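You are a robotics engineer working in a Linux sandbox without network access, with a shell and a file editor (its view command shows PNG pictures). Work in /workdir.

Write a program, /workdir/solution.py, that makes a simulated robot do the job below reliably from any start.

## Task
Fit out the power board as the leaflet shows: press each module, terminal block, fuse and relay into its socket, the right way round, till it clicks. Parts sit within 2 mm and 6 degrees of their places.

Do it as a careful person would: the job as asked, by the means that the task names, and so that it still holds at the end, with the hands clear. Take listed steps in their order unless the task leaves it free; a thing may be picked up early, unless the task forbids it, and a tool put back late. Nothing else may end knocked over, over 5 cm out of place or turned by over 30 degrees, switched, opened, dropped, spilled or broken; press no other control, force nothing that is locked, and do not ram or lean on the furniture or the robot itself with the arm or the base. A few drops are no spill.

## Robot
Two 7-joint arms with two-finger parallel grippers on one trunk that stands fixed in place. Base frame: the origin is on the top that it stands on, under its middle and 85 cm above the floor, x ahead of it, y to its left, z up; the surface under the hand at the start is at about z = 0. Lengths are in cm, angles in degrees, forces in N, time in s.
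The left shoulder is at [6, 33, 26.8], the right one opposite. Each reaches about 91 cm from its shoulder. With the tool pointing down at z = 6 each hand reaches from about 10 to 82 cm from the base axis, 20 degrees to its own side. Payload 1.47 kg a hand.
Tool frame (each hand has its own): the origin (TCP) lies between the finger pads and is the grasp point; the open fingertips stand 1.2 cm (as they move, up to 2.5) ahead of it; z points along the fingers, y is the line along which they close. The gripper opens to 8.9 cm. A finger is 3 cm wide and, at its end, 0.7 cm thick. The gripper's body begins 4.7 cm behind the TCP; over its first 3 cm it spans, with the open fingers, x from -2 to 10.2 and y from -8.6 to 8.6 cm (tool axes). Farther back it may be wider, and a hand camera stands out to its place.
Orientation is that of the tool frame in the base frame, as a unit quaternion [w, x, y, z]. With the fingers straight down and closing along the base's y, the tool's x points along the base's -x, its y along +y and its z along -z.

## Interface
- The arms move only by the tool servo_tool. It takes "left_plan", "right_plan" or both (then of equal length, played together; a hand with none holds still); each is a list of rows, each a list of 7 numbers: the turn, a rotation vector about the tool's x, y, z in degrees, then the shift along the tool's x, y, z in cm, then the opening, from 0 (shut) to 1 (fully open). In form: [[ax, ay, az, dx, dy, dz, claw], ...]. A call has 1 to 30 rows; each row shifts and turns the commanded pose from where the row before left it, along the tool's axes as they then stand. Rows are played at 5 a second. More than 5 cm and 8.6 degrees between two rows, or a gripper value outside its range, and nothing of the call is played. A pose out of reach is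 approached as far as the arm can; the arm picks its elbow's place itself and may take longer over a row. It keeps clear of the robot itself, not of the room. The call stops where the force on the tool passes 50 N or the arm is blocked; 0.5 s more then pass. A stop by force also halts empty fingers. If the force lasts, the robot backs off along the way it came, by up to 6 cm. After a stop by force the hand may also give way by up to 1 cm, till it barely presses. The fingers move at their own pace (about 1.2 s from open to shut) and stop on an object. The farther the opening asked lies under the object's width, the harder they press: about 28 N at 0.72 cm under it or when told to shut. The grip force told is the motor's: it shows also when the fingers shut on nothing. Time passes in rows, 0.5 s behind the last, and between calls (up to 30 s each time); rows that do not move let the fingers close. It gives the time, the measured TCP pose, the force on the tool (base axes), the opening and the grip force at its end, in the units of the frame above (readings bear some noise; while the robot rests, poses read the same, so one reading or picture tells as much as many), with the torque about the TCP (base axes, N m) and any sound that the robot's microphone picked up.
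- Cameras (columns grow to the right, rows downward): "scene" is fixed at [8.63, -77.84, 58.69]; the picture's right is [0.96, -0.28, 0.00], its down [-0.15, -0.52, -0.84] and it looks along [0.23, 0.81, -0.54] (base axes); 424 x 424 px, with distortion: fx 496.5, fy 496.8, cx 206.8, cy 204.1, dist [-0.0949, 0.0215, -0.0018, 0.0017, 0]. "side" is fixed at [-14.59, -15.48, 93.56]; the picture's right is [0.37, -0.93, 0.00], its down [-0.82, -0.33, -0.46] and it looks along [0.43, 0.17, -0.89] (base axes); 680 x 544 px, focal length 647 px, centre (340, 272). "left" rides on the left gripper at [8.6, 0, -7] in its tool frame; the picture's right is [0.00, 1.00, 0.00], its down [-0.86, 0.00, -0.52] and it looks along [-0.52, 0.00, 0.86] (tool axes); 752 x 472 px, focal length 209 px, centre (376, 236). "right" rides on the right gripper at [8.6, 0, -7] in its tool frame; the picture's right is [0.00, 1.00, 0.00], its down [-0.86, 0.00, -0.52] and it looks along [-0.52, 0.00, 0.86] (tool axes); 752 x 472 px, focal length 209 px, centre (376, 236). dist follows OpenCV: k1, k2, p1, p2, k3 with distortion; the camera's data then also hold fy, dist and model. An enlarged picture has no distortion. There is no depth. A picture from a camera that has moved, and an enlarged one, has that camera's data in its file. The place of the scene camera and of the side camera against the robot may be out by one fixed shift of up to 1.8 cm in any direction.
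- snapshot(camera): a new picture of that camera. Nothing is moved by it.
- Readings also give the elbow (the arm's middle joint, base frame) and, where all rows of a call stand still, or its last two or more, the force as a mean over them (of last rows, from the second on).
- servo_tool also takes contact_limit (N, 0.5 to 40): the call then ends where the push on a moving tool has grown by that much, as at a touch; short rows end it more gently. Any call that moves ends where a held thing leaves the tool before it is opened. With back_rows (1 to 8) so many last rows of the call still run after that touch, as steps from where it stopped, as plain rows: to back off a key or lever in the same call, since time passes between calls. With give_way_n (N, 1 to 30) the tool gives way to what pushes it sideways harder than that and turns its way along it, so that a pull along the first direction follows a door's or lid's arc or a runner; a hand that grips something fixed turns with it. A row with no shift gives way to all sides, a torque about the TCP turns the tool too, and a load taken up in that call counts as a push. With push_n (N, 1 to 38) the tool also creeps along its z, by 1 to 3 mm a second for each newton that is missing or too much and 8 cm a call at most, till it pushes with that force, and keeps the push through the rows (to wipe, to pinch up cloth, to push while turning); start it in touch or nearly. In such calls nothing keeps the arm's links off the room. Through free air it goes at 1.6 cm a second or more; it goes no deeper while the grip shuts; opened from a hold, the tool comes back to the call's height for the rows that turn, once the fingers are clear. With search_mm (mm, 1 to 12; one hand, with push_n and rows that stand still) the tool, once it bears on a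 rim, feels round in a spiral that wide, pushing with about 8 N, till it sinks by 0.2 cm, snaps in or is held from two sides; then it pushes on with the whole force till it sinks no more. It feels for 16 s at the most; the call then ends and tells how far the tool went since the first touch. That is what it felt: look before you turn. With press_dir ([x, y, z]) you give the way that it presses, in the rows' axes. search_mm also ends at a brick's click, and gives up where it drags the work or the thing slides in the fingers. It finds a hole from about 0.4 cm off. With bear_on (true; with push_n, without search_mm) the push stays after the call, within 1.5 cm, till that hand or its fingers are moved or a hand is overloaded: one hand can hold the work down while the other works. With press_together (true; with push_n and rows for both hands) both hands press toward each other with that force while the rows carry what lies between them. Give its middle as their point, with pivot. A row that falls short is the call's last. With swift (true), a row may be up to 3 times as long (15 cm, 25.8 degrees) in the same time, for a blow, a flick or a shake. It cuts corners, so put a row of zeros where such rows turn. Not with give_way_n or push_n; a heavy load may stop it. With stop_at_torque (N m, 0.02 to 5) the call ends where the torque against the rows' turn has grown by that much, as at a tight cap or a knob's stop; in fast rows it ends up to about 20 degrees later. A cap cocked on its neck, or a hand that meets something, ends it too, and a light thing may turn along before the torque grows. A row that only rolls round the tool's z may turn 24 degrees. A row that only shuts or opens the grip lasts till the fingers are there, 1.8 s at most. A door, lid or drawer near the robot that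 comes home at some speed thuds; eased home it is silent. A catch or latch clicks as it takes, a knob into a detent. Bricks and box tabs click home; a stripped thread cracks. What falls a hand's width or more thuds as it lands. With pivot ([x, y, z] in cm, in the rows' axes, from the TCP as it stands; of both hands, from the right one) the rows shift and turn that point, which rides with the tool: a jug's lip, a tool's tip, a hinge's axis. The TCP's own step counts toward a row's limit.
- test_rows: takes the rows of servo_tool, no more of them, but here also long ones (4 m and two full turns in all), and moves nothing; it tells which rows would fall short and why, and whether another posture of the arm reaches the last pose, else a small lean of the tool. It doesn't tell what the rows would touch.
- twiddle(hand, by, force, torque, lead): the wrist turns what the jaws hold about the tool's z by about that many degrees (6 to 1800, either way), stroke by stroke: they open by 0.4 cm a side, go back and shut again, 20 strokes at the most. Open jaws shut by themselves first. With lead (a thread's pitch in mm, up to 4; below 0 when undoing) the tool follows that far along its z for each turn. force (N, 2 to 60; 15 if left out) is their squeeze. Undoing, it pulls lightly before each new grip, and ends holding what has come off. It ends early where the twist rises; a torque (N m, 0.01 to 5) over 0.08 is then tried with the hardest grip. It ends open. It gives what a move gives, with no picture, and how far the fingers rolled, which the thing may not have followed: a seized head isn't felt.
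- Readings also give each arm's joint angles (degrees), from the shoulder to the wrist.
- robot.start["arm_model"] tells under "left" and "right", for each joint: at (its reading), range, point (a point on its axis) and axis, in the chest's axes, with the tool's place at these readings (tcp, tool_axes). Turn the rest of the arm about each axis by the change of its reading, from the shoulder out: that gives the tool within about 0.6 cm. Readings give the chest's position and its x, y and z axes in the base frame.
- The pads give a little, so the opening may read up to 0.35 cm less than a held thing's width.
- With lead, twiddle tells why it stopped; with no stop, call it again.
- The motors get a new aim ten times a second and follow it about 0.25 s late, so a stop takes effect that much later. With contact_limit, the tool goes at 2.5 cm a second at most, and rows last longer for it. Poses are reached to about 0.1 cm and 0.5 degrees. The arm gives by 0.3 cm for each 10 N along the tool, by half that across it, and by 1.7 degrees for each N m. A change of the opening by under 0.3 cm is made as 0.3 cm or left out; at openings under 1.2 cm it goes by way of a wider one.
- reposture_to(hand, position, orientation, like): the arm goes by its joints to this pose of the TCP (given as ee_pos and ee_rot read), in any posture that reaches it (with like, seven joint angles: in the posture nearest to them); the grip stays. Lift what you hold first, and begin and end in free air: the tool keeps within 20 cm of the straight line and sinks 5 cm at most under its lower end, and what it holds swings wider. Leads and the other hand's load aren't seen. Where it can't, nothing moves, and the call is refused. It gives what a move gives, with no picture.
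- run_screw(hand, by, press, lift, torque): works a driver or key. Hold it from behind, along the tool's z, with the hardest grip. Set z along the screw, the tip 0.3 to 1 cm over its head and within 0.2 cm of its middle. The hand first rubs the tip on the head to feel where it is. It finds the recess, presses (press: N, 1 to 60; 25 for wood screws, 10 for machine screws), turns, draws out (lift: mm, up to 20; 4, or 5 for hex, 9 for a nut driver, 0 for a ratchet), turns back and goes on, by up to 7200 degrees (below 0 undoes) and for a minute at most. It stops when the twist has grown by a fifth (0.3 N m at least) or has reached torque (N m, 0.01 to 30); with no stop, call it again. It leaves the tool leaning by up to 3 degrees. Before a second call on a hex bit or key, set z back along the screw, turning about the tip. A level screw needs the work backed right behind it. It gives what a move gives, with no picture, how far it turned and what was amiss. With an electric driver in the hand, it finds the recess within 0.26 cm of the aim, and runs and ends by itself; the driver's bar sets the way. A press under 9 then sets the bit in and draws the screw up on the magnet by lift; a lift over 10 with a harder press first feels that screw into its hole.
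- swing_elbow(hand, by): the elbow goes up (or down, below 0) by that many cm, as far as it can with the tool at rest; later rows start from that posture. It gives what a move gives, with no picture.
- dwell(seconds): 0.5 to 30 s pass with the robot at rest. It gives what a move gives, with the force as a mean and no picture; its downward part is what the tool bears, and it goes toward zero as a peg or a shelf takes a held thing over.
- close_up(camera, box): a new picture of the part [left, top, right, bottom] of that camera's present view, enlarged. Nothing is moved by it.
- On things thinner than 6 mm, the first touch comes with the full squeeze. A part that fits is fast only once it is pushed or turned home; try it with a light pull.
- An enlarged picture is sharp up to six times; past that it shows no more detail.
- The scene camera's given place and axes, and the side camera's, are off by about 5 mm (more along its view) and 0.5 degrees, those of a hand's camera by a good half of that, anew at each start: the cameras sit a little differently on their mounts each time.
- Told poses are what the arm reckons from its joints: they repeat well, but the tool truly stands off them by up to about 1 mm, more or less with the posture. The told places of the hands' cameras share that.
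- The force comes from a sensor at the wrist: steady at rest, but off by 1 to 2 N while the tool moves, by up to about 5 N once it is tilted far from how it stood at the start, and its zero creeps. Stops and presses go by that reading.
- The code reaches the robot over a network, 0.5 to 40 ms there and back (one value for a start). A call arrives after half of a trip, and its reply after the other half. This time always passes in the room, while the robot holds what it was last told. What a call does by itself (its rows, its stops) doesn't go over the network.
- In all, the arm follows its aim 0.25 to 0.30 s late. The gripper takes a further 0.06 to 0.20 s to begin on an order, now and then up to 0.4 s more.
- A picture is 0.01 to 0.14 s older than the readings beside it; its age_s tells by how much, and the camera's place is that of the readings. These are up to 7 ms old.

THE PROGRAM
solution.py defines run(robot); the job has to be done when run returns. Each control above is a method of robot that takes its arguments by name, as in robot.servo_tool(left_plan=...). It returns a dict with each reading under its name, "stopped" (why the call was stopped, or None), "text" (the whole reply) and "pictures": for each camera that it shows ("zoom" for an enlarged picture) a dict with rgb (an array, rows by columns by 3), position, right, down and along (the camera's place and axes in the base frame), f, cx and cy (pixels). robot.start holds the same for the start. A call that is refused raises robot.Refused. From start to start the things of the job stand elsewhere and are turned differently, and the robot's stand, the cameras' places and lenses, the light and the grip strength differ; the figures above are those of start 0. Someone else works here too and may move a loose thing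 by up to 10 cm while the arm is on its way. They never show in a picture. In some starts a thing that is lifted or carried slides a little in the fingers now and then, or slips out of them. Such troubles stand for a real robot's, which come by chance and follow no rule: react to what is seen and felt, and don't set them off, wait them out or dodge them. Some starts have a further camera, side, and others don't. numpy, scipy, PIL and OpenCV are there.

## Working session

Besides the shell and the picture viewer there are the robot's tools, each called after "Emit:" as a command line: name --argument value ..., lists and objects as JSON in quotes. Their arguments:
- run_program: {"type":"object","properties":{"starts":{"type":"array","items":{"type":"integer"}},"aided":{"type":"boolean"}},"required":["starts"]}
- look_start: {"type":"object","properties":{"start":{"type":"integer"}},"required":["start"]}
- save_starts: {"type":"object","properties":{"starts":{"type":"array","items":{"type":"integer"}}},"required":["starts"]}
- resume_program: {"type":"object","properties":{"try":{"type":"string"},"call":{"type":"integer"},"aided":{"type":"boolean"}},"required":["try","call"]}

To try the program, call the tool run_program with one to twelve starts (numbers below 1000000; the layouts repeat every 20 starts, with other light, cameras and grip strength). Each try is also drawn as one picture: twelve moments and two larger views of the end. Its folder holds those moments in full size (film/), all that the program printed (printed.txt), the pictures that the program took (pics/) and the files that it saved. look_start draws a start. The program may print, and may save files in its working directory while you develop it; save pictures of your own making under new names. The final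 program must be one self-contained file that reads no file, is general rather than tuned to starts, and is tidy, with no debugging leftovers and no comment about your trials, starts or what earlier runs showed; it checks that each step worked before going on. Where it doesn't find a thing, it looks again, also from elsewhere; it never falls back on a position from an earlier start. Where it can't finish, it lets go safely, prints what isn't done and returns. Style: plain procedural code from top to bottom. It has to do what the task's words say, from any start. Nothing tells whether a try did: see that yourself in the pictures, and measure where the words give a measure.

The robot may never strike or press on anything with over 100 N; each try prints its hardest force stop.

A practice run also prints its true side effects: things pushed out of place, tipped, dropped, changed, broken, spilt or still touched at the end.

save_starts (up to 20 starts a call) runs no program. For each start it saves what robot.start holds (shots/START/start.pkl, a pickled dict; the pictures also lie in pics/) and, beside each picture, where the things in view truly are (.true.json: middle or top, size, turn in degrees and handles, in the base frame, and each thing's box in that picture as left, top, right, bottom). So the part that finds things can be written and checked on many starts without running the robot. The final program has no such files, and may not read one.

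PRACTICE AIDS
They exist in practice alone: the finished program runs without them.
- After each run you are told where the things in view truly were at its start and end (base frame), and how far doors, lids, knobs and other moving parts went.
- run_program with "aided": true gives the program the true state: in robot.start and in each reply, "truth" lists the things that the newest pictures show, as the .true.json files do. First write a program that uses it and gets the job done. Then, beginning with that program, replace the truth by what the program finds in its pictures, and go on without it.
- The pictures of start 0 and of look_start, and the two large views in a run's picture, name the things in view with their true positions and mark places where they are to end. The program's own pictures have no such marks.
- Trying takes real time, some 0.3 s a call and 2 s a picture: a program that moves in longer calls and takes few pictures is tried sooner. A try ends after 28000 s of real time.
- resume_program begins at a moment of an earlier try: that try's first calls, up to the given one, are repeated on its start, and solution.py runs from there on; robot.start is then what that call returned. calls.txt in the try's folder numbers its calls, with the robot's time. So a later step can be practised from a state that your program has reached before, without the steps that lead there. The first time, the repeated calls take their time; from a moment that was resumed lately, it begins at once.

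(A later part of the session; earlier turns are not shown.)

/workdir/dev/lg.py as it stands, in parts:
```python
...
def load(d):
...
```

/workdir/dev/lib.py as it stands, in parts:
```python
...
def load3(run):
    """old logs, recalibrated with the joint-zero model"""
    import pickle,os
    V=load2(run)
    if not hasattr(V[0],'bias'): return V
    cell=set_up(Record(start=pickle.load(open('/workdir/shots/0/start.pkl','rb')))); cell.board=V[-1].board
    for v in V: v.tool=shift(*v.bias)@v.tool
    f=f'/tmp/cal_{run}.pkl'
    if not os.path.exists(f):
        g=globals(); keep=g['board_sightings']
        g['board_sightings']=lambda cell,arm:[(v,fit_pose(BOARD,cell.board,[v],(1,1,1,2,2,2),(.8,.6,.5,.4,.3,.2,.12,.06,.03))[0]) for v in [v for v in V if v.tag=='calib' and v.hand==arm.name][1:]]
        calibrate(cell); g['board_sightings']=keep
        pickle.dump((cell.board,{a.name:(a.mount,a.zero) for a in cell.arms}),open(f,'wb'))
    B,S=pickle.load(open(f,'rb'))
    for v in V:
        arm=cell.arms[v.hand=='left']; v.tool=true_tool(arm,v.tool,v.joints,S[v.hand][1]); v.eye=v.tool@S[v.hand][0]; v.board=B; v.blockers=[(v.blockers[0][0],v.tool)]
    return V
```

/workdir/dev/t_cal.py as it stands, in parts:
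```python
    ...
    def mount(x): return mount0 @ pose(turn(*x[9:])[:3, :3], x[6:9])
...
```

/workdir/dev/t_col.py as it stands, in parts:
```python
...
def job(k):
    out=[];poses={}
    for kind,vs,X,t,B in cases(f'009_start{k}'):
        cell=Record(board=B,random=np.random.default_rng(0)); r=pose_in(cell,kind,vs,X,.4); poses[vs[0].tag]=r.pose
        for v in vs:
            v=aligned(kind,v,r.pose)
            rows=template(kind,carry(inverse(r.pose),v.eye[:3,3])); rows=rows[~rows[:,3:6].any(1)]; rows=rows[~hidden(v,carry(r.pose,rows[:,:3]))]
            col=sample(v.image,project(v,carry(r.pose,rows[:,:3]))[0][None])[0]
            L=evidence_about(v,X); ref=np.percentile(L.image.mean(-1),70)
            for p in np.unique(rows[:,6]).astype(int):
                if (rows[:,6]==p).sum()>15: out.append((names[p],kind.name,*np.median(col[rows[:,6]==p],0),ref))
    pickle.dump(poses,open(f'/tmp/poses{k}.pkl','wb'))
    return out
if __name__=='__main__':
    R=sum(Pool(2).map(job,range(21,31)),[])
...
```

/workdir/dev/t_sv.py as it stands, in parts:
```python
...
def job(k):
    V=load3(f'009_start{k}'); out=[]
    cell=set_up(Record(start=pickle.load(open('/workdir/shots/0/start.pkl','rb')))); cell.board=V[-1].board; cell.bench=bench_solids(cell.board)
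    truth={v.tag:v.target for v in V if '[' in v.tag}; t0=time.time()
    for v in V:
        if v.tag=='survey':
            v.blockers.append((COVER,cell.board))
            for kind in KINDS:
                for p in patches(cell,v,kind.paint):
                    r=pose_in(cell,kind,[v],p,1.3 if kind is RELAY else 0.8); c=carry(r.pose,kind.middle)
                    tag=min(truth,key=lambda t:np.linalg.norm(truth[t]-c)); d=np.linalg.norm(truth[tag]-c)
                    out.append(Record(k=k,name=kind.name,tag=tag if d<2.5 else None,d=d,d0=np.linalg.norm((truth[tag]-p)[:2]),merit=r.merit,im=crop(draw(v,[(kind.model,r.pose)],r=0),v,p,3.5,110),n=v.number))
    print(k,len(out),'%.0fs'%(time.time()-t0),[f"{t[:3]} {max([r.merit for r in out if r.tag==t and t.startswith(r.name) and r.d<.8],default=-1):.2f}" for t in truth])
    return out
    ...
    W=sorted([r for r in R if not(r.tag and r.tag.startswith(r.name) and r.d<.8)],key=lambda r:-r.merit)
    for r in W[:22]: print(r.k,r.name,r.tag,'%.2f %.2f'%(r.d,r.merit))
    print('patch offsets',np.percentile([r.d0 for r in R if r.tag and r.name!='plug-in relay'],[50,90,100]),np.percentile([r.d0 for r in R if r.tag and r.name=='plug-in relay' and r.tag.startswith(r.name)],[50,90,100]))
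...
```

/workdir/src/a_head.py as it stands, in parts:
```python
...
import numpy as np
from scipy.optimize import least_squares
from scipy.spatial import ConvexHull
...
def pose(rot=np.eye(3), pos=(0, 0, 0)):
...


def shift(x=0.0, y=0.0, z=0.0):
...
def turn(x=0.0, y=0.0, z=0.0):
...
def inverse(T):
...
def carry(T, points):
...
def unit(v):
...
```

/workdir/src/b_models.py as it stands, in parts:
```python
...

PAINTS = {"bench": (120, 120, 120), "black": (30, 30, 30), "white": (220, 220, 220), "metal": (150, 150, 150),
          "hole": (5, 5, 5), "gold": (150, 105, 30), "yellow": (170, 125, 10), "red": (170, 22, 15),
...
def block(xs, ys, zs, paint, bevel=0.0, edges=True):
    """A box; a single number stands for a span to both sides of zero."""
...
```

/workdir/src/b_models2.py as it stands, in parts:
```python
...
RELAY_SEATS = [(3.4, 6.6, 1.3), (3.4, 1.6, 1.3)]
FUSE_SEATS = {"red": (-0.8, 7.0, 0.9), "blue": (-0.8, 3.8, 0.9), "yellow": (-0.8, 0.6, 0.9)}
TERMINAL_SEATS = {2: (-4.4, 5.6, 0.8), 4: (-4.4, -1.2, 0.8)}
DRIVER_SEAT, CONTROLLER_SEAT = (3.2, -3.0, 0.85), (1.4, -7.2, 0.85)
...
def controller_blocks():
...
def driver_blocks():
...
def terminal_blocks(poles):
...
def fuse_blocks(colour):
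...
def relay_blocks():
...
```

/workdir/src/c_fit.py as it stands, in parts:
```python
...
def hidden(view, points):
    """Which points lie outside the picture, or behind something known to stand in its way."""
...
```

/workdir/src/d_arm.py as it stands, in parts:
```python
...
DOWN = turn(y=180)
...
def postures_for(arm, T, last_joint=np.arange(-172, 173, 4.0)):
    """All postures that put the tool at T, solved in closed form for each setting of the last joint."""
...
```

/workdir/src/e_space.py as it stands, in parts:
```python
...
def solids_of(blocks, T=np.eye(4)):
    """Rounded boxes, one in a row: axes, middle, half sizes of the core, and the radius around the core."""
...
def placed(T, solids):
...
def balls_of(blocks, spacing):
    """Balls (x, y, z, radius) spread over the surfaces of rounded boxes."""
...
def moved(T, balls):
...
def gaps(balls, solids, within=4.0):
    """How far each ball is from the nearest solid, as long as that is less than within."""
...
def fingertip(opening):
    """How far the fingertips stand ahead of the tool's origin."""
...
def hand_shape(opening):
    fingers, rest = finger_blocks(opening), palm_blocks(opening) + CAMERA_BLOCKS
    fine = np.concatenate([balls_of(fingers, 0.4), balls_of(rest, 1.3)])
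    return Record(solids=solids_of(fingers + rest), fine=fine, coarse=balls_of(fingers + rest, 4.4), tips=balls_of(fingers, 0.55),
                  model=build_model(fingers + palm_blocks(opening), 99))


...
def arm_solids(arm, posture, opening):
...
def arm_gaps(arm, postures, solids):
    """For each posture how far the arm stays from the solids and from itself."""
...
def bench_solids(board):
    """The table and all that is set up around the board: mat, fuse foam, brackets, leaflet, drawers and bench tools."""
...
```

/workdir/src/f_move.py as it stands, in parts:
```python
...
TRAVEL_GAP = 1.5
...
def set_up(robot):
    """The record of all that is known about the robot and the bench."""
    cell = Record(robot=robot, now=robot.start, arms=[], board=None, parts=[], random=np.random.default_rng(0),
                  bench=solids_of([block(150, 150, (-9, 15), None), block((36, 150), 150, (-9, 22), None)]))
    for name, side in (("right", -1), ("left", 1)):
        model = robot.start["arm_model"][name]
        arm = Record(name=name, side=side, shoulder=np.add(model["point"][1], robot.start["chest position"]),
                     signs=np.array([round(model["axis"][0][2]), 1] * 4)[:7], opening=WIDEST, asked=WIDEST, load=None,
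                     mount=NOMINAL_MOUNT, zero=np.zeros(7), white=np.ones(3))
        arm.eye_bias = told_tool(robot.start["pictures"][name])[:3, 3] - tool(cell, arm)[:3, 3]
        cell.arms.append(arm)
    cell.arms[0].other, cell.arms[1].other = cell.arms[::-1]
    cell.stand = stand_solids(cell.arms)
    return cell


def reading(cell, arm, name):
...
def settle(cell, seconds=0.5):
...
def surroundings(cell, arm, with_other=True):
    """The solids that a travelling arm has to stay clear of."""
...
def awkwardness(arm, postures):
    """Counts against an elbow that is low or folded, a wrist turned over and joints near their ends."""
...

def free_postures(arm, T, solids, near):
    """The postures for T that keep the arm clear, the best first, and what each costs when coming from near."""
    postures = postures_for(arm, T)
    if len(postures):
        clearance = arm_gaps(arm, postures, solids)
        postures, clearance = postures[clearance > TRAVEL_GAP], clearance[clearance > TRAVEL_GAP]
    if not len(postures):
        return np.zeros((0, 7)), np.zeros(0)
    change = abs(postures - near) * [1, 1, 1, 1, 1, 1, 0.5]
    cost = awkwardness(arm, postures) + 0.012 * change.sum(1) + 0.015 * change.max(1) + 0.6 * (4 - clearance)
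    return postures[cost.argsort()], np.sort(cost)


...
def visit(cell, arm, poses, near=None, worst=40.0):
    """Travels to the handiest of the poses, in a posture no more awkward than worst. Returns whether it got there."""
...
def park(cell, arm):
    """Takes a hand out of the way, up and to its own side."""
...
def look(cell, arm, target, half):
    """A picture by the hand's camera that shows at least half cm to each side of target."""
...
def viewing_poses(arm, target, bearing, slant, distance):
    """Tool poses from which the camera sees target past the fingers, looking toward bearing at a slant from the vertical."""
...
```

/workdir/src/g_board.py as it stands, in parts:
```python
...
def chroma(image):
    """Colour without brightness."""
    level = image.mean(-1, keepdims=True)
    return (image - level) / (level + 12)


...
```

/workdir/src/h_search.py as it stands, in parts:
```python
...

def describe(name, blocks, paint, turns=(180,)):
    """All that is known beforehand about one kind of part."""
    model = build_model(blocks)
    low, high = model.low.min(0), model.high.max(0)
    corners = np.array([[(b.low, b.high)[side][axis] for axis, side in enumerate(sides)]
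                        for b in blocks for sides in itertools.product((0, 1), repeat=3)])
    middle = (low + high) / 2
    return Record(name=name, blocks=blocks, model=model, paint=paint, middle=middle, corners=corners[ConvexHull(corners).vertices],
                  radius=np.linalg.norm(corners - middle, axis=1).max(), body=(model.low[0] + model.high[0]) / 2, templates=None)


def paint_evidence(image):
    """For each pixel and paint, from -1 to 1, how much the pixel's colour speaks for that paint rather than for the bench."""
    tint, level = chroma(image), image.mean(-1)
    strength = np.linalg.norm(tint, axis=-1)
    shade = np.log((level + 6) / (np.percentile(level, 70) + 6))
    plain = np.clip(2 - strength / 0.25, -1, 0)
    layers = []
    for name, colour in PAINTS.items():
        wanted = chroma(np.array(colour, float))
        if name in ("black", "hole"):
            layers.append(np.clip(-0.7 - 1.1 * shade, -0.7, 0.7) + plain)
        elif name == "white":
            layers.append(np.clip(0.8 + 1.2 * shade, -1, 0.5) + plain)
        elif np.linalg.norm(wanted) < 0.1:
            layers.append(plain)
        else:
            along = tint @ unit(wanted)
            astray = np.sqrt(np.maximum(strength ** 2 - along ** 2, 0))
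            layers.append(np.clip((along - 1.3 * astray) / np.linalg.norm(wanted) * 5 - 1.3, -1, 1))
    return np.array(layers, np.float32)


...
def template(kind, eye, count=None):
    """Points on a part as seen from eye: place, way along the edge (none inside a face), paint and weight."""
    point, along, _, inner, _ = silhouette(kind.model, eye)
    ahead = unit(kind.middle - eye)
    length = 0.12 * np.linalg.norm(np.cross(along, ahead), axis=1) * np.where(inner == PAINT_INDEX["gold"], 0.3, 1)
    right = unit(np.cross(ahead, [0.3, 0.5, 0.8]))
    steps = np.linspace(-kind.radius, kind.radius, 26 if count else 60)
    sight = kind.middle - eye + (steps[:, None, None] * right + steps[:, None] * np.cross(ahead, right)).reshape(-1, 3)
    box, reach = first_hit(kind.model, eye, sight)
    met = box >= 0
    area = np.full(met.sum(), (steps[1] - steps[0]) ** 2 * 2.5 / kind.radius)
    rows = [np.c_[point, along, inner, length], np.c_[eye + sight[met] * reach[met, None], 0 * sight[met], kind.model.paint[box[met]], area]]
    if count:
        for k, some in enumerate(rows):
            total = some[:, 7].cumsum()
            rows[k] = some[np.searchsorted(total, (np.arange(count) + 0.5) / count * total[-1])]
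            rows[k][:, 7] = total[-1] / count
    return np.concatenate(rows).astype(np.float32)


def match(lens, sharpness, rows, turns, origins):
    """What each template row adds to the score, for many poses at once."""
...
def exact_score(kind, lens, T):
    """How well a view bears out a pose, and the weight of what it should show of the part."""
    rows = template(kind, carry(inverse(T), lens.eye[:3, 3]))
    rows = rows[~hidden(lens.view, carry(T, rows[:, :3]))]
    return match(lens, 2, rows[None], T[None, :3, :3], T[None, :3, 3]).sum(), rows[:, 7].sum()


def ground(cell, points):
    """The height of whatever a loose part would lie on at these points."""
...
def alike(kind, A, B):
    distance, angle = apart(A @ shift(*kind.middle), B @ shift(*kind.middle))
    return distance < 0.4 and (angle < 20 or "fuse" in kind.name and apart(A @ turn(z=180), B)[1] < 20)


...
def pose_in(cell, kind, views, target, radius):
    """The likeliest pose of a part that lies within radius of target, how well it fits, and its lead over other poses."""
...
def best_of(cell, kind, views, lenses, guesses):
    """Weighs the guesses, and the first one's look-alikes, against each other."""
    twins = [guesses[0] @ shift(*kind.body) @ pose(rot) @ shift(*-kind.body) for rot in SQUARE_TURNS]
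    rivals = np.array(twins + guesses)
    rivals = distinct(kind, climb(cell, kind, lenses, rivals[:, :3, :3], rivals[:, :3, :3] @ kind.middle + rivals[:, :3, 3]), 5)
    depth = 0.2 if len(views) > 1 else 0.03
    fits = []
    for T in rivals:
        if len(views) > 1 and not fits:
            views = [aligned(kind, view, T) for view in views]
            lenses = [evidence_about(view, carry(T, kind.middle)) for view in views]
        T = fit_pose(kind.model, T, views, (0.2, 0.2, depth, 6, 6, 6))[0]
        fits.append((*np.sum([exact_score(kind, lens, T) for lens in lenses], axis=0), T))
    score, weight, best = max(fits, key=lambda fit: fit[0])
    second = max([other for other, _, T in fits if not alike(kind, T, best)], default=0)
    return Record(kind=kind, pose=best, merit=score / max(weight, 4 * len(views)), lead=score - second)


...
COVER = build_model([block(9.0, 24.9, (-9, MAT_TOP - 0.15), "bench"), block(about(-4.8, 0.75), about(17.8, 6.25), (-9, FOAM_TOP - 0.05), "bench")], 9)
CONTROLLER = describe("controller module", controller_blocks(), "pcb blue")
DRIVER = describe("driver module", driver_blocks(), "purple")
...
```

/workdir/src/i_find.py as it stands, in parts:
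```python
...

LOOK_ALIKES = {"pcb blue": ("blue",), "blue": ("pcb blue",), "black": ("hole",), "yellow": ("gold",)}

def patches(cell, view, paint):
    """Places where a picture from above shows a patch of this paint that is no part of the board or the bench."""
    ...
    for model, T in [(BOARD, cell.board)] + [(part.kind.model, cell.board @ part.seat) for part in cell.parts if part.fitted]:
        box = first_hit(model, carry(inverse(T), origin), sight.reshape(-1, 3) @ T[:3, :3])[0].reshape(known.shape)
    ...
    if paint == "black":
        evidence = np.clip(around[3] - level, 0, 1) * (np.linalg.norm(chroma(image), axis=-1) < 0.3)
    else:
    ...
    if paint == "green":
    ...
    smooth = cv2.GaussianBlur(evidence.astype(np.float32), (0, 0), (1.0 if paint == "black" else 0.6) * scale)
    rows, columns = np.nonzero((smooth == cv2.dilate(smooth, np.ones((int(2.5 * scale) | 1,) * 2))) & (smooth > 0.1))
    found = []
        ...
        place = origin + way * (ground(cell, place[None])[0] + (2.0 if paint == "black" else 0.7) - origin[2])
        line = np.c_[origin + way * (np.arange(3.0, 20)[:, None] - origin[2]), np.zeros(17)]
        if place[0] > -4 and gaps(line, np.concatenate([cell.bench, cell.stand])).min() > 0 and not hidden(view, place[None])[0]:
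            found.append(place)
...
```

```bash
cd /workdir && python3 - <<'E'
s=open('src/b_models.py').read()
a=s.index('PAINTS = '); b=s.index('PAINT_INDEX')
s=s[:a]+'''PAINTS = {"bench": (120, 120, 120), "black": (30, 30, 30), "hole": (5, 5, 5), "white": (220, 220, 220), "metal": (150, 150, 150),
          "print": (90, 90, 90), "gold": (124, 86, 30), "yellow": (170, 115, 12), "red": (175, 22, 14), "blue": (28, 55, 126),
          "purple": (60, 36, 84), "green": (45, 130, 50), "pcb green": (18, 75, 35)}
'''+s[b:]
open('src/b_models.py','w').write(s)
import re
for f in('b_models2.py','h_search.py'):
    s=open('src/'+f).read().replace('"pcb blue"','"blue"'); open('src/'+f,'w').write(s)
s=open('src/g_board.py').read().replace("(level + 12)","(level + 6)"); open('src/g_board.py','w').write(s)
s=open('src/h_search.py').read()
s=s.replace("* 5 - 1.3, -1, 1))","* 5 - 1.6, -1, 1))").replace("np.clip(2 - strength / 0.25, -1, 0)","np.clip(1.6 - strength / 0.2, -1, 0)")
s=s.replace("np.clip(-0.7 - 1.1 * shade, -0.7, 0.7)","np.clip(-0.5 - 0.8 * shade, -0.5, 0.5)").replace("np.clip(0.8 + 1.2 * shade, -1, 0.5)","np.clip(0.6 + shade, -1, 0.4)")
s=s.replace("** 2 * 2.5 / kind.radius)","** 2 * 1.4)")
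s=s.replace('''    """How well a view bears out a pose, and the weight of what it should show of the part."""''','''    """How well a view bears out a pose: in all, by the edges alone, and the length of those edges."""''')
s=s.replace('''    return match(lens, 2, rows[None], T[None, :3, :3], T[None, :3, 3]).sum(), rows[:, 7].sum()''','''    gains, edges = match(lens, 2, rows[None], T[None, :3, :3], T[None, :3, 3])[0], rows[:, 3:6].any(1)
    return gains.sum(), gains[edges].sum(), rows[edges, 7].sum()''')
s=s.replace('''    score, weight, best = max(fits, key=lambda fit: fit[0])
    second = max([other for other, _, T in fits if not alike(kind, T, best)], default=0)
    return Record(kind=kind, pose=best, merit=score / max(weight, 4 * len(views)), lead=score - second)''','''    score, by_edges, length, best = max(fits, key=lambda fit: fit[0])
    second = max([other for other, _, _, T in fits if not alike(kind, T, best)], default=0)
    return Record(kind=kind, pose=best, score=score, lead=score - second, merit=min(by_edges, score) / max(length, 4 * len(views)))''')
open('src/h_search.py','w').write(s)
s=open('src/i_find.py').read()
s=s.replace('''LOOK_ALIKES = {"pcb blue": ("blue",), "blue": ("pcb blue",), "black": ("hole",), "yellow": ("gold",)}''','''LOOK_ALIKES = {"black": ("hole",), "yellow": ("gold",)}''')
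s=s.replace("np.clip(around[3] - level, 0, 1)","np.clip(around[4] - level - 0.2, 0, 2) ** 2")
s=s.replace("np.arange(3.0, 20)[:, None] - origin[2]), np.zeros(17)]","np.arange(3.5, 20)[:, None] - origin[2]), np.zeros(17)]")
s=s.replace("not hidden(view, place[None])[0]","not hidden(view, place[None] + [0, 0, 0.5])[0]")
s=s.replace("(smooth > 0.1))","(smooth > 0.07))")
open('src/i_find.py','w').write(s)
E
cd dev; python3 - <<'E'
s=open('t_sv.py').read()
s=s.replace("                    r=pose_in(","                    if ground(cell,p[None])[0]>1.9: continue\n                    r=pose_in(").replace("1.3 if kind","1.6 if kind").replace("r.d<.8","r.d<1.2").replace("merit=r.merit,","merit=r.merit,score=r.score,")
s=s.replace("'%.2f %.2f'%(r.d,r.merit))","'%.2f %.2f %.1f'%(r.d,r.merit,r.score),['%.1f'%o.score for o in R if o.k==r.k and o.n==r.n and o.tag==r.tag and o is not r and r.tag])").replace("W[:22]","W[:20]")
open('t_sv.py','w').write(s)
E
export OMP_NUM_THREADS=1 OPENBLAS_NUM_THREADS=1; time python3 t_sv.py
```

```text
23 73 34s ['sma 0.52', 'lar 0.39', 'dri 0.25', 'con 0.46', 'plu 0.46', 'plu 0.52', 'red 0.37', 'blu 0.19', 'yel 0.24']
24 72 32s ['sma 0.38', 'lar 0.23', 'dri 0.10', 'con 0.38', 'plu 0.34', 'plu 0.50', 'red 0.35', 'blu 0.34', 'yel 0.40']
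27 65 30s ['sma 0.37', 'lar 0.36', 'dri 0.11', 'con 0.41', 'plu 0.35', 'plu 0.43', 'red 0.32', 'blu 0.42', 'yel 0.30']
28 71 33s ['sma 0.30', 'lar 0.31', 'dri 0.37', 'con 0.41', 'plu 0.50', 'plu 0.46', 'red 0.32', 'blu 0.35', 'yel 0.30']
21 74 34s ['sma 0.28', 'lar 0.45', 'dri 0.30', 'con 0.48', 'plu 0.54', 'plu 0.44', 'red 0.32', 'blu 0.41', 'yel 0.35']
22 65 29s ['sma 0.38', 'lar 0.43', 'dri 0.32', 'con 0.45', 'plu 0.49', 'plu 0.46', 'red 0.38', 'blu 0.33', 'yel 0.34']
25 68 31s ['sma 0.41', 'lar 0.42', 'dri 0.20', 'con 0.39', 'plu 0.51', 'plu 0.52', 'red 0.39', 'blu 0.47', 'yel 0.34']
26 62 29s ['sma 0.44', 'lar 0.31', 'dri 0.29', 'con 0.45', 'plu 0.47', 'plu 0.48', 'red 0.30', 'blu 0.46', 'yel 0.29']
29 61 29s ['sma 0.29', 'lar 0.40', 'dri 0.33', 'con 0.42', 'plu 0.52', 'plu 0.47', 'red 0.34', 'blu 0.34', 'yel 0.29']
30 67 32s ['sma 0.52', 'lar 0.28', 'dri 0.23', 'con 0.41', 'plu 0.50', 'plu 0.49', 'red 0.39', 'blu 0.34', 'yel 0.42']
21 yellow blade fuse None 8.02 0.47 3.5 []
21 yellow blade fuse None 7.16 0.46 2.6 []
22 yellow blade fuse controller module[31.2, -27.8, 1.6] 1.34 0.44 3.7 ['18.8', '4.3']
22 yellow blade fuse None 7.02 0.44 3.1 []
27 yellow blade fuse None 7.61 0.44 3.9 []
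21 yellow blade fuse None 6.95 0.44 3.3 []
30 yellow blade fuse None 5.70 0.43 3.3 []
27 yellow blade fuse None 6.52 0.42 2.2 []
21 yellow blade fuse None 7.65 0.42 3.1 []
26 yellow blade fuse controller module[32.6, -16.2, 1.6] 1.10 0.42 4.0 ['16.3', '2.9']
21 yellow blade fuse None 7.72 0.42 3.1 []
21 yellow blade fuse controller module[28.0, -19.2, 1.6] 0.98 0.41 3.4 ['18.8', '17.6', '2.8', '2.9']
30 yellow blade fuse None 6.94 0.41 3.1 []
30 yellow blade fuse None 3.66 0.41 3.1 []
28 yellow blade fuse None 5.83 0.40 3.0 []
30 yellow blade fuse None 3.96 0.40 3.1 []
28 yellow blade fuse controller module[31.2, -17.8, 1.6] 1.46 0.39 3.4 ['15.3', '3.1']
29 yellow blade fuse None 4.72 0.39 1.6 []
28 yellow blade fuse None 7.05 0.39 2.9 []
27 yellow blade fuse None 4.92 0.38 2.8 []
patch offsets [0.454 1.205 2.407] [1.276 1.657 2.286]
real	3m9.656s
user	5m7.291s
sys	0m7.400s
```

View /tmp/m.png

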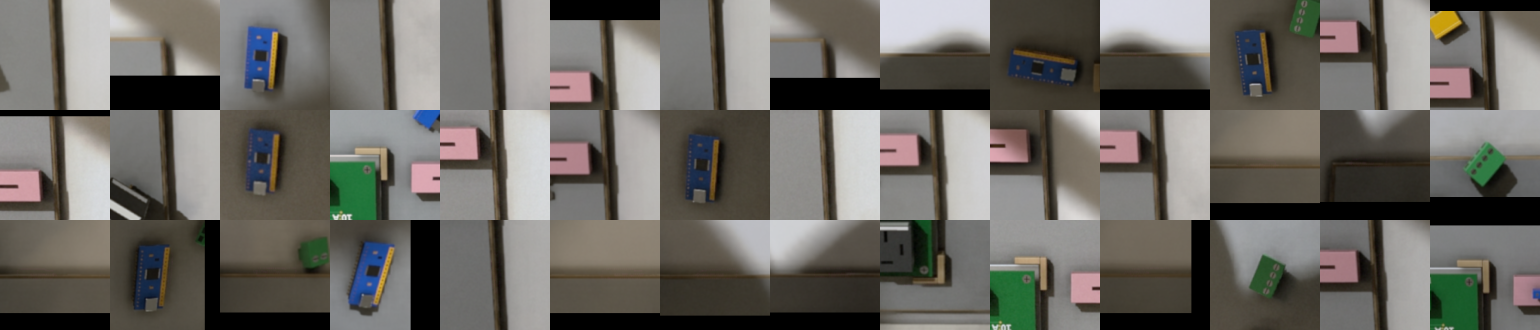

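```bash
cd /workdir && python3 - <<'E'
s=open('src/h_search.py').read()
s=s.replace("* 5 - 1.6, -1, 1))",'* 5 - (2.5 if name == "yellow" else 1.6), -1, 1))')
s=s.replace('''def describe(name, blocks, paint, turns=(180,)):
    """All that is known beforehand about one kind of part."""''','''def describe(name, blocks, paint, handles, cut, proud=0.0):
    """All that is known beforehand about one kind of part.

    handles are the boxes by which it can be gripped. When it passes from hand to hand, the second hand gets what is above
    the height cut. proud is how far from home the fingers that hold it may have to stop.
    """''')
s=s.replace('''body=(model.low[0] + model.high[0]) / 2, templates=None)''','''body=(model.low[0] + model.high[0]) / 2, templates=None,
                  solids=solids_of(blocks), handles=handles, cut=cut, proud=proud, low=low, high=high)''')
a=s.index('CONTROLLER = ')
s=s[:a]+'''CONTROLLER = describe("controller module", controller_blocks(), "blue",
                      [(1, block(1.9, 0.905, (0, 0.41), None)), (0, block((-2.07, 2.15), 0.9, (0.25, 0.45), None))], -0.2, 0.3)
DRIVER = describe("driver module", driver_blocks(), "purple",
                  [(0, block(0.455, 0.45, (0.5, 1.4), None)), (1, block(0.455, 0.45, (0.5, 1.4), None)),
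                   (0, block(1.185, 0.785, (0.25, 0.41), None)), (1, block(1.0, 0.785, (0.2, 0.41), None))], 0.82)
TERMINALS = {poles: describe(f"{size} terminal block", terminal_blocks(poles), "green", [(axis, terminal_blocks(poles)[0]) for axis in (0, 1)], 0.6)
             for poles, size in ((4, "large"), (2, "small"))}
FUSES = {colour: describe(f"{colour} blade fuse", fuse_blocks(colour), colour, [(axis, block(0.22, 0.93, (0, 1.235), None)) for axis in (0, 1)], 0.7)
         for colour in FUSE_SEATS}
RELAY = describe("plug-in relay", relay_blocks(), "black", [(axis, relay_blocks()[0]) for axis in (0, 1)], 1.3)
KINDS = [CONTROLLER, DRIVER, *TERMINALS.values(), *FUSES.values(), RELAY]
'''
open('src/h_search.py','w').write(s)
s=open('src/a_head.py').read()
s=s.replace('from scipy.optimize','from scipy.ndimage import minimum_filter1d\nfrom scipy.optimize')
open('src/a_head.py','w').write(s)
s=open('src/f_move.py').read()
s=s.replace("board=None, parts=[], random","board=None, parts=[], loose=[], random")
open('src/f_move.py','w').write(s)
E
cat >> src/i_find.py <<'E'


def middle_of(thing):
    return carry(thing.pose, thing.kind.middle)


def on_board(cell, place):
    x, y, _ = carry(inverse(cell.board), place)
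    return abs(x) < 6.2 and abs(y) < 9.5


def bench_view(cell, arm, target, half):
    view = look(cell, arm, target, half)
    view.blockers.append((COVER, cell.board))
    return view


def wanted(cell, kind):
    return sum(part.kind is kind and not part.fitted for part in cell.parts)


def rank(cell, thing):
    """The board is full of things that look like parts, so what seems to lie on it comes last."""
    return thing.score * (0.4 if on_board(cell, middle_of(thing)) else 1)


def scan(cell, y, yaw, kind_on_board=None):
    """Looks down on the strip of the bench about y and notes the loose parts there."""
    arm = cell.arms[y > 0]
    park(cell, arm.other)
    upright = turn(z=arm.side * yaw) @ DOWN @ turn(y=8)
    if not visit(cell, arm, [shift(x, y, 35) @ upright @ shift(*-arm.mount[:3, 3]) for x in (13 + yaw / 20, 16, 19, 23)], worst=8):
        return
    settle(cell)
    found = [thing for thing in cell.loose if abs(middle_of(thing)[1] - y) > 12]
    for x in (10, cell.board[0, 3] + 2):
        view = bench_view(cell, arm, (x, y, 0), 11.5 if yaw % 180 == 0 else 15)
        for kind in KINDS:
            for place in patches(cell, view, kind.paint) if wanted(cell, kind) else ():
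                if kind is kind_on_board or not on_board(cell, place):
                    found.append(pose_in(cell, kind, [view], place, 1.6 if kind is RELAY else 0.9))
    cell.loose = []
    for thing in sorted(found, key=lambda thing: -rank(cell, thing)):
        room = [np.linalg.norm((middle_of(thing) - middle_of(other))[:2]) - 0.7 * max(thing.kind.radius, other.kind.radius) for other in cell.loose]
        if thing.score > 2 and thing.merit > 0.05 and min(room, default=1) > 0:
            cell.loose.append(thing)


def next_viewpoint(cell, target, sights, slant):
    """Takes a camera to where it sees target from a new side. Returns its arm, or None."""
    options = []
    for arm, bearing in itertools.product(cell.arms, range(0, 360, 30)):
        sight = (turn(z=bearing) @ turn(y=-slant))[:3, :3] @ [0, 0, -1]
        line = np.c_[target - sight * np.arange(4.0, 20)[:, None], np.zeros(16)]
        novelty = min([np.degrees(np.arccos(min(sight @ other, 1))) for other in sights], default=60)
        if arm.side * target[1] > -8 and novelty > 25 and gaps(line, np.concatenate([cell.bench, cell.stand])).min() > 1:
            poses = viewing_poses(arm, target, bearing, slant, 20)
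            costs = [effort(arm, postures_for(arm, T), reading(cell, arm, "joint angles")).min(initial=99) for T in poses]
            options.append((min(costs) - 0.08 * min(novelty, 55) + 3 * (arm.side * target[1] < 0), arm, poses))
    for _, arm, poses in sorted(options, key=lambda option: option[0])[:8]:
        park(cell, arm.other)
        if visit(cell, arm, poses, worst=8):
            settle(cell)
            return arm
    return None


def inspect(cell, thing):
    """Looks at a loose part from several sides till it is plain what it is and how it lies. Returns that, or None."""
    cell.loose = [other for other in cell.loose if other is not thing]
    target, views, best = middle_of(thing), [], None
    for slant in (35, 35, 50, 55, 50):
        arm = next_viewpoint(cell, target, [unit(target - view.eye[:3, 3]) for view in views], slant)
        if arm is None:
            continue
        views.append(bench_view(cell, arm, target, thing.kind.radius + 1.8))
        if len(views) > 1:
            best = max((pose_in(cell, kind, views, target, 0.9) for kind in KINDS if kind.paint == thing.kind.paint and wanted(cell, kind)),
                       key=lambda found: found.score)
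            if best.merit < 0.1 or best.lead > 2:
                break
    if best is None or best.merit < 0.2:
        return None
    best.score /= len(views)
    cell.loose.append(best)
    return best


def find(cell, kind, y):
    """Finds a loose part of this kind, looking first about y. Returns it with its pose."""
    middle = cell.board[1, 3]
    strips = sorted(middle + np.array([-30, -11, 11, 30]), key=lambda strip: abs(strip - y))
    plan = [(y, 0, None)] + [(strip, 0, None) for strip in strips if abs(strip - y) > 4] + [(middle, 0, kind)]
    plan += [(middle + offset, 90, kind) for offset in (0, -20, 20, -38, 38)]
    tried = []
    for strip in [None] + plan:
        if strip:
            scan(cell, *strip)
        for thing in sorted([thing for thing in cell.loose if thing.kind.paint == kind.paint],
                            key=lambda thing: (thing.kind is not kind, -rank(cell, thing)))[:3]:
            doubtful = thing.kind is not kind or thing.score < 4
            if not (doubtful and strip in [None] + plan[:4]) and all(np.linalg.norm(middle_of(thing) - place) > 1.5 for place in tried):
                tried += [middle_of(thing)] if strip else []
                found = inspect(cell, thing)
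                if found and found.kind is kind:
                    return found
    return None
E
python3 - <<'E'
s=open('/workdir/src/f_move.py').read()
s=s.replace('''def free_postures(''','''def effort(arm, postures, near):
    change = abs(postures - near) * [1, 1, 1, 1, 1, 1, 0.5]
    return awkwardness(arm, postures) + 0.012 * change.sum(1) + 0.015 * change.max(1, initial=0)


def free_postures(''')
s=s.replace('''    change = abs(postures - near) * [1, 1, 1, 1, 1, 1, 0.5]
    cost = awkwardness(arm, postures) + 0.012 * change.sum(1) + 0.015 * change.max(1) + 0.6 * (4 - clearance)''','''    cost = effort(arm, postures, near) + 0.6 * (4 - clearance)''')
open('/workdir/src/f_move.py','w').write(s)
E
cat > src/j_plan.py <<'E'


# ---------------------------------------------------------------- choosing grips

LEANS = (0, 3, -3, 8, -8, 15, -15, 25, -25, 35, -35, 45, -45)


def reach_along(origins, direction, solids):
    """How far parallel rays get before they meet one of the solids."""
    axes, half = solids[:, :9].reshape(-1, 3, 3), solids[:, 12:15] + solids[:, 15:]
    local = (origins @ axes.transpose(1, 0, 2).reshape(3, -1)).reshape(len(origins), -1, 3) - np.einsum("nj,njk->nk", solids[:, 9:12], axes)
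    slope = direction @ axes
    slope = np.where(abs(slope) < 1e-9, 1e-9, slope)
    a, b = (-half - local) / slope, (half - local) / slope
    near, far = np.minimum(a, b).max(-1), np.maximum(a, b).min(-1)
    return np.where((near <= far) & (far > 0), near, np.inf).min(1)


def grips_along(kind, handle, frame, obstacles, play):
    """The best grips on a handle with the tool turned as frame, in the part's frame. Each goes as deep as the obstacles allow."""
    low, high = np.array(handle.low), np.array(handle.high)
    closing = abs(frame[:3, 1]) > 0.5
    width = (high - low)[closing][0]
    spans = [[0.0] if shut else np.linspace(-0.5, 0.5, 17)[1::2] * size for shut, size in zip(closing, high - low)]
    face = np.array(list(itertools.product(*spans))) @ frame[:3, :3]
    frame = pose(frame[:3, :3], (low + high) / 2)
    xs = np.arange(-50, 51) * 0.1

    def room(lanes, half_width):
        starts = np.array(list(itertools.product(xs, np.outer([1, -1], width / 2 + lanes).ravel(), [-6.0])))
        depths = reach_along(carry(frame, starts), frame[:3, 2], obstacles).reshape(len(xs), -1).min(1) - 6
        return minimum_filter1d(depths, 2 * half_width + 1)

    limit = np.minimum(room(np.linspace(0.08, play + 0.82, 6), 16), room(np.linspace(play + 1, play + 1.5, 3), 10) + 0.55)
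    tips = np.minimum(limit, min(face[:, 2].max() + 0.5, face[:, 2].min() + 2.0))
    inside = np.minimum(tips[:, None] - 0.1 - face[:, 2], 1.5 - abs(face[:, 0] - xs[:, None]))
    hold = np.clip(inside / 0.4, 0, 1).mean(1) * np.prod((high - low)[~closing])
    firmness = hold / (hold + 0.12) - 0.01 * abs(xs) - 0.05 * (play < 0.5)
    best = [k for k in np.argsort(-firmness) if firmness[k] > 0.07]
    best = best[:1] + [k for k in best if abs(k - best[0]) > 5][:1]
    return [Record(pose=frame @ shift(xs[k], 0, tips[k] - fingertip(width)), width=width, opening=max(width + 2 * play, 1.3),
                   firmness=firmness[k], at_limit=tips[k] == limit[k]) for k in best]


def grips_on(kind, toward, obstacles, leans, handles):
    """Grips that come from about the direction toward; all in the part's frame."""
    obstacles = np.concatenate([obstacles, kind.solids])
    close = [gaps(np.array([[*kind.middle, 0]]), solid[None], 9)[0] < 7 and solid[15] < 2 for solid in obstacles]
    found = []
    for (axis, handle), lean in itertools.product(handles, leans):
        closing = np.eye(3)[axis]
        if abs(toward @ closing) < 0.7:
            approach = unit(toward - toward @ closing * closing)
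            frame = pose(np.array([np.cross(closing, approach), closing, approach]).T) @ turn(y=lean)
            for play in (0.6, 0.25):
                found += grips_along(kind, handle, frame, obstacles[close], play)
    found += [Record(**{**vars(grip), "pose": grip.pose @ turn(z=180)}) for grip in found]
    return sorted(found, key=lambda grip: -grip.firmness + 0.1 * (1 - grip.pose[:3, 2] @ toward))


def fixed_solids(cell):
    return np.concatenate([cell.bench] + [placed(cell.board @ part.seat, part.kind.solids) for part in cell.parts if part.fitted])


def solids_around(cell, thing):
    """Everything on the bench but thing."""
    others = [placed(other.pose, other.kind.solids) for other in cell.loose
              if other is not thing and other.score > 4 and not on_board(cell, middle_of(other))]
    return np.concatenate([fixed_solids(cell)] + others)


def backed_off(T):
    """The place on the tool's line of approach where it is clear of all that lies on the bench."""
    return T @ shift(z=-7.5 / max(-T[2, 2], 0.6))


def cost_at(cell, arm, T, opening, solids):
    """How awkward it is for an arm to bring its hand in to T, and the posture that it does it in."""
    shape, limits = hand_shape(round(opening, 1)), np.concatenate([solids, cell.stand])
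    postures = postures_for(arm, T)
    postures = postures[awkwardness(arm, postures) < 9]
    if not len(postures):
        return np.inf, None
    room = min(gaps(moved(T @ shift(z=-back), shape.body), limits).min() for back in (0, 4, 8))
    if room < 0.4 or gaps(moved(T, shape.tips), cell.stand).min() < 0.3:
        return np.inf, None
    clearance = arm_gaps(arm, postures, limits)
    costs = awkwardness(arm, postures) + np.where(clearance > TRAVEL_GAP, 0.6 * (4 - clearance), np.inf)
    return costs.min() + 1.5 * max(0, 2 - room), postures[costs.argmin()]


def seats_of(cell, part):
    """The poses in which a part sits right: a fuse goes in either way round."""
    return [cell.board @ part.seat @ turn(z=yaw) for yaw in ((0, 180) if part.kind in FUSES.values() else (0,))]


def cost_of_fitting(cell, arm, part, grip):
    return min(cost_at(cell, arm, seat @ grip.pose, grip.opening, fixed_solids(cell))[0] for seat in seats_of(cell, part))


def socket_solids(cell, part):
    """What the fingers meet around a part's socket, in the part's frame."""
    return placed(inverse(cell.board @ part.seat @ shift(z=part.kind.proud - 0.1)), fixed_solids(cell))


def pickups(cell, thing, grips, count):
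    """The handiest ways for either arm to take these grips on a loose part, the best first."""
    solids, found = solids_around(cell, thing), []
    for grip in grips[:150]:
        T = thing.pose @ grip.pose
        if len(found) < count and T[2, 2] < -0.6:
            for arm in cell.arms:
                cost, posture = cost_at(cell, arm, T, grip.opening, solids)
                if cost < np.inf:
                    found.append(Record(arm=arm, grip=grip, posture=posture, cost=cost - 30 * grip.firmness + 4 * (1 + T[2, 2])))
    return sorted(found, key=lambda pickup: pickup.cost)


def plan_direct(cell, part, thing):
    """One hand takes the part so that it can also put it in."""
    obstacles = np.concatenate([placed(inverse(thing.pose), solids_around(cell, thing)), socket_solids(cell, part)])
    grips = grips_on(part.kind, np.array([0, 0, -1.0]), obstacles, (0, 10, -10, 20, -20, 30, -30), part.kind.handles)
    for grip in grips:
        grip.firmness -= 1.5 * (1 + grip.pose[2, 2])
    options = pickups(cell, thing, sorted([grip for grip in grips if grip.firmness > 0.25], key=lambda grip: -grip.firmness), 16)
    for option in options:
        option.cost += cost_of_fitting(cell, option.arm, part, option.grip)
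    return min((option for option in options if option.cost < np.inf), key=lambda option: option.cost, default=None)


def taking_grips(cell, part):
    """The grips with which the second hand takes a part over."""
    below = solids_of([block(9, 9, (-9, part.kind.cut), None)])
    grips = grips_on(part.kind, np.array([0, 0, -1.0]), np.concatenate([socket_solids(cell, part), below]), (0,), part.kind.handles)
    return [grip for grip in grips if grip.firmness > max(0.4, grips[0].firmness - 0.2) and abs(grip.pose[:2, 3]).max() < 0.1
            and grip.opening > grip.width + 1]


def finger_space(grip, margin):
    """The room that the fingers need to come in to a grip and to close, in the part's frame."""
    tip = fingertip(grip.width)
    return solids_of([block(1.6 + margin, (side * grip.width / 2, side * (grip.opening / 2 + 1.4 + margin)), (tip - 9, tip + margin), None)
                      for side in (1, -1)], grip.pose)


def plan_meeting(cell, giver, giving, taking):
    """Where the part is to be held so that both arms get at it, and their postures there."""
    taker, arms, grips = giver.other, (giver, giver.other), (giving, taking)
    shapes = [hand_shape(round(grip.opening, 1)) for grip in grips]
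    if min(gaps(moved(grips[k].pose, shapes[k].body), placed(grips[1 - k].pose, shapes[1 - k].solids)).min() for k in (0, 1)) < 0.4:
        return None
    across = unit(taking.pose[:3, 2] - giving.pose[:3, 2]) * giver.side
    up = -taking.pose[:3, 2] - giving.pose[:3, 2] + [1e-3, 2e-3, 0]
    up = unit(up - up @ across * across)
    level = pose(np.array([np.cross(across, up), across, up]))
    solids, options = surroundings(cell, giver, False), []
    for _ in range(250):
        place = cell.random.uniform((18, -22, 8), (40, 22, 26))
        T = shift(*place) @ turn(z=cell.random.uniform(-50, 50)) @ turn(*cell.random.uniform(-1, 1, 2) * (30, 45)) @ level
        if min(gaps(moved(T @ grip.pose, shape.coarse), solids).min() for grip, shape in zip(grips, shapes)) > 2:
            costs = [awkwardness(arm, postures_for(arm, T @ grip.pose @ shift(z=-3))).min(initial=99) for arm, grip in zip(arms, grips)]
            options.append((sum(costs) + 0.15 * place[2] + 1.5 * on_board(cell, place), T))
    for cost, T in sorted(options, key=lambda option: option[0])[:8]:
        first, _ = free_postures(giver, T @ giving.pose, solids, np.zeros(7))
        if len(first):
            first = first[awkwardness(giver, first).argmin()]
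            both = np.concatenate([solids, arm_solids(giver, first, giving.opening)])
            second = [free_postures(taker, T @ taking.pose @ shift(z=-back), both, np.zeros(7))[0] for back in (0, 7)]
            if cost < 22 and all(map(len, second)):
                return Record(pose=T, cost=cost, postures=(first, second[0][awkwardness(taker, second[0]).argmin()]))
    return None


def plan_handover(cell, part, thing):
    """One hand takes the part by its lower half, and the other takes it from there the right way up."""
    around, down, options = placed(inverse(thing.pose), solids_around(cell, thing)), -thing.pose[2, :3], []
    for taking in taking_grips(cell, part):
        grips = grips_on(part.kind, down, np.concatenate([around, finger_space(taking, 0.1)]), LEANS, part.kind.handles)
        for option in pickups(cell, thing, grips, 12):
            spread = np.degrees(np.arccos(np.clip(option.grip.pose[:3, 2] @ taking.pose[:3, 2], -1, 1)))
            option.cost += cost_of_fitting(cell, option.arm.other, part, taking) - 15 * taking.firmness + 0.08 * max(0, spread - 100)
            option.taking = taking
            options.append(option)
    planned = []
    for option in sorted(options, key=lambda option: option.cost)[:14]:
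        option.meeting = option.cost < np.inf and len(planned) < 4 and plan_meeting(cell, option.arm, option.grip, option.taking)
        planned += [option] if option.meeting else []
    return min(planned, key=lambda option: option.cost + option.meeting.cost, default=None)
E
python3 - <<'E'
s=open('/workdir/src/e_space.py').read()
s=s.replace('''    fine = np.concatenate([balls_of(fingers, 0.4), balls_of(rest, 1.3)])
    return Record(solids=solids_of(fingers + rest), fine=fine,''','''    return Record(solids=solids_of(fingers + rest), body=balls_of(rest, 1.6),''')
open('/workdir/src/e_space.py','w').write(s)
s=open('/workdir/src/j_plan.py').read()
s=s.replace("if part.kind in FUSES.values() else","if part.kind.either_way else")
open('/workdir/src/j_plan.py','w').write(s)
s=open('/workdir/src/h_search.py').read()
s=s.replace("low=low, high=high)",'low=low, high=high, either_way="fuse" in name)').replace('or "fuse" in kind.name and','or kind.either_way and')
s+='''

def parts_list():
    """What goes where, in the leaflet's order."""
    places = [(CONTROLLER, CONTROLLER_SEAT), (DRIVER, DRIVER_SEAT)] + [(TERMINALS[poles], TERMINAL_SEATS[poles]) for poles in TERMINALS]
    places += [(FUSES[colour], seat) for colour, seat in FUSE_SEATS.items()] + [(RELAY, seat) for seat in RELAY_SEATS]
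    return [Record(kind=kind, seat=shift(*seat), fitted=False) for kind, seat in places]
'''
open('/workdir/src/h_search.py','w').write(s)
E
cd dev; cat > t_plan.py <<'E'
from lib import *
import pickle,time,sys
from multiprocessing import Pool
KN={k.name:k for k in KINDS}
def mkcell(k):
    cell=set_up(Record(start=pickle.load(open('/workdir/shots/0/start.pkl','rb')))); cell.board=pickle.load(open(f'/tmp/cal_009_start{k}.pkl','rb'))[0]; cell.bench=bench_solids(cell.board)
    cell.parts=parts_list(); cell.loose=[Record(kind=KN[t[:t.index('[')]],pose=T,score=9) for t,T in pickle.load(open(f'/tmp/poses{k}.pkl','rb')).items()]
    return cell
def gs(g): return f"ax{abs(g.pose[:3,1]).argmax()} w{g.width:.2f}/{g.opening:.1f} f{g.firmness:.2f}"
def job(k):
    cell=mkcell(k); out=[]
    for part in cell.parts:
        th=[t for t in cell.loose if t.kind is part.kind][0]; t0=time.time()
        p=plan_direct(cell,part,th); how='D'
        if not p: p=plan_handover(cell,part,th); how='H'
        s=f"{k} {part.kind.name[:8]:8} tilt{np.degrees(np.arccos(th.pose[2,2])):4.0f} {time.time()-t0:4.1f}s "
        if p: s+=f"{how} {p.arm.name[0]} {gs(p.grip)} lean{np.degrees(np.arccos(-(th.pose@p.grip.pose)[2,2])):3.0f} awk{awkwardness(p.arm,p.posture[None])[0]:.1f}"
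        else: s+=f'NONE {middle_of(th)-cell.board[:3,3]}'
        if p and how=='H': s+=f" | {gs(p.taking)} meet {p.meeting.pose[:3,3].round(0)} c{p.meeting.cost:.1f}"
        if not p or how=='H' or k==21 or 'lean  0' not in s and 'lean  1' not in s and 'lean  2' not in s: out.append(s)
        cell.loose=[t for t in cell.loose if t is not th]; part.fitted=True
    return out
if __name__=='__main__': print('\n'.join(sum(Pool(2).map(job,range(21,31)),[])))
E
export OMP_NUM_THREADS=1 OPENBLAS_NUM_THREADS=1; time python3 t_plan.py
```

```text
21 controll tilt   2  0.9s D l ax1 w1.81/3.0 f0.90 lean  2 awk0.5
21 driver m tilt   0  1.6s D l ax1 w0.90/2.1 f0.83 lean  0 awk1.4
21 large te tilt   0  0.8s D l ax0 w1.50/2.7 f0.96 lean  0 awk0.0
21 small te tilt  90  3.4s H l ax0 w1.50/2.7 f0.57 lean  0 awk1.3 | ax1 w1.14/2.3 f0.79 meet [ 35. -13.  13.] c2.0
21 red blad tilt  88  0.7s NONE [-2.414 20.122 -0.864]
21 blue bla tilt   0  1.2s D r ax0 w0.44/1.6 f0.93 lean  0 awk0.0
21 yellow b tilt  87  1.2s NONE [-2.855 31.308 -1.858]
21 plug-in  tilt   1  0.6s D r ax1 w2.78/4.0 f0.98 lean  1 awk0.0
21 plug-in  tilt   0  1.1s D r ax0 w2.78/4.0 f0.98 lean  0 awk0.0
22 blue bla tilt  87  0.8s NONE [-10.314  13.207  -1.869]
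22 yellow b tilt  88  1.1s NONE [-8.916 26.17  -1.896]
22 plug-in  tilt   0  0.8s D r ax0 w2.78/4.0 f0.95 lean 10 awk0.2
23 driver m tilt 126  5.4s H l ax1 w1.57/2.8 f0.62 lean 35 awk1.6 | ax1 w0.90/2.1 f0.68 meet [23. 17. 12.] c1.7
23 small te tilt 179  3.6s H l ax0 w1.50/2.7 f0.76 lean 45 awk0.3 | ax1 w1.14/2.3 f0.79 meet [ 34. -22.  19.] c2.9
23 red blad tilt  88  0.7s NONE [-2.666 15.853 -0.905]
23 blue bla tilt  87  0.7s NONE [-17.68   10.265  -1.835]
23 yellow b tilt  86  0.9s NONE [-5.226 27.15  -1.809]
24 red blad tilt  87  0.6s NONE [-2.224 18.164 -0.882]
24 blue bla tilt  88  2.6s H r ax1 w1.86/3.1 f0.20 lean  3 awk0.0 | ax0 w0.44/1.6 f0.78 meet [26. 21. 20.] c3.0
24 yellow b tilt  86  1.0s NONE [-8.56  26.876 -1.842]
24 plug-in  tilt  89  3.0s H r ax1 w2.78/4.0 f0.92 lean  8 awk1.5 | ax0 w2.78/4.0 f0.95 meet [32. 18. 18.] c2.8
25 large te tilt   0  0.7s D l ax0 w1.50/2.7 f0.93 lean 10 awk0.0
25 yellow b tilt  89  1.1s NONE [-2.582 23.745 -0.884]
25 plug-in  tilt   0  0.6s D r ax0 w2.78/4.0 f0.95 lean 10 awk3.1
26 red blad tilt  45  0.5s D r ax1 w1.86/3.1 f0.35 lean 45 awk0.3
26 yellow b tilt  89  1.2s NONE [-9.675 25.968 -1.835]
27 driver m tilt 127  5.2s H r ax1 w1.57/2.8 f0.61 lean  0 awk1.9 | ax0 w0.91/2.1 f0.68 meet [27. 21. 15.] c2.3
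27 small te tilt   1  0.6s D l ax0 w1.50/2.7 f0.88 lean 10 awk0.6
27 red blad tilt  75  0.8s NONE [-10.176  17.79   -1.45 ]
27 yellow b tilt  86  1.0s NONE [-2.914 20.58  -0.945]
27 plug-in  tilt  90  3.3s H r ax1 w2.78/4.0 f0.93 lean 25 awk1.3 | ax0 w2.78/4.0 f0.95 meet [28. 14. 15.] c2.3
28 small te tilt   0  0.5s D l ax0 w1.50/2.7 f0.90 lean 10 awk1.0
28 red blad tilt  89  2.9s H r ax1 w1.86/3.1 f0.31 lean  1 awk0.1 | ax0 w0.44/1.6 f0.78 meet [25. 21. 11.] c1.6
28 blue bla tilt  88  0.8s NONE [-10.316  15.138  -1.835]
28 yellow b tilt  87  2.8s H r ax1 w1.86/3.1 f0.19 lean  0 awk2.2 | ax0 w0.44/1.6 f0.78 meet [29. 18. 13.] c1.9
29 large te tilt  90  4.4s H l ax1 w2.15/3.4 f0.40 lean  0 awk0.4 | ax0 w1.50/2.7 f0.84 meet [37. 14. 15.] c2.3
29 small te tilt 180  4.4s H l ax1 w1.14/2.3 f0.83 lean 35 awk1.5 | ax0 w1.50/2.7 f0.74 meet [ 35. -20.  16.] c2.8
29 red blad tilt  86  2.7s H r ax1 w1.86/3.1 f0.20 lean  0 awk0.0 | ax0 w0.44/1.6 f0.78 meet [28. 16. 12.] c1.8
29 blue bla tilt  85  1.0s NONE [-8.694 12.831 -0.862]
29 yellow b tilt  87  1.0s NONE [-5.904 32.106 -1.798]
30 small te tilt   1  0.5s D l ax1 w1.14/2.3 f0.88 lean 11 awk1.9
30 red blad tilt  86  0.8s NONE [-1.673 14.327 -0.905]
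30 blue bla tilt 179  2.8s H r ax0 w0.44/1.6 f0.64 lean  1 awk0.0 | ax0 w0.44/1.6 f0.78 meet [ 38. -17.  25.] c3.7
30 yellow b tilt  87  3.2s H r ax1 w1.86/3.1 f0.20 lean  0 awk0.1 | ax0 w0.44/1.6 f0.78 meet [29. 18. 13.] c1.9
real	1m4.972s
user	1m44.823s
sys	0m6.306s
```

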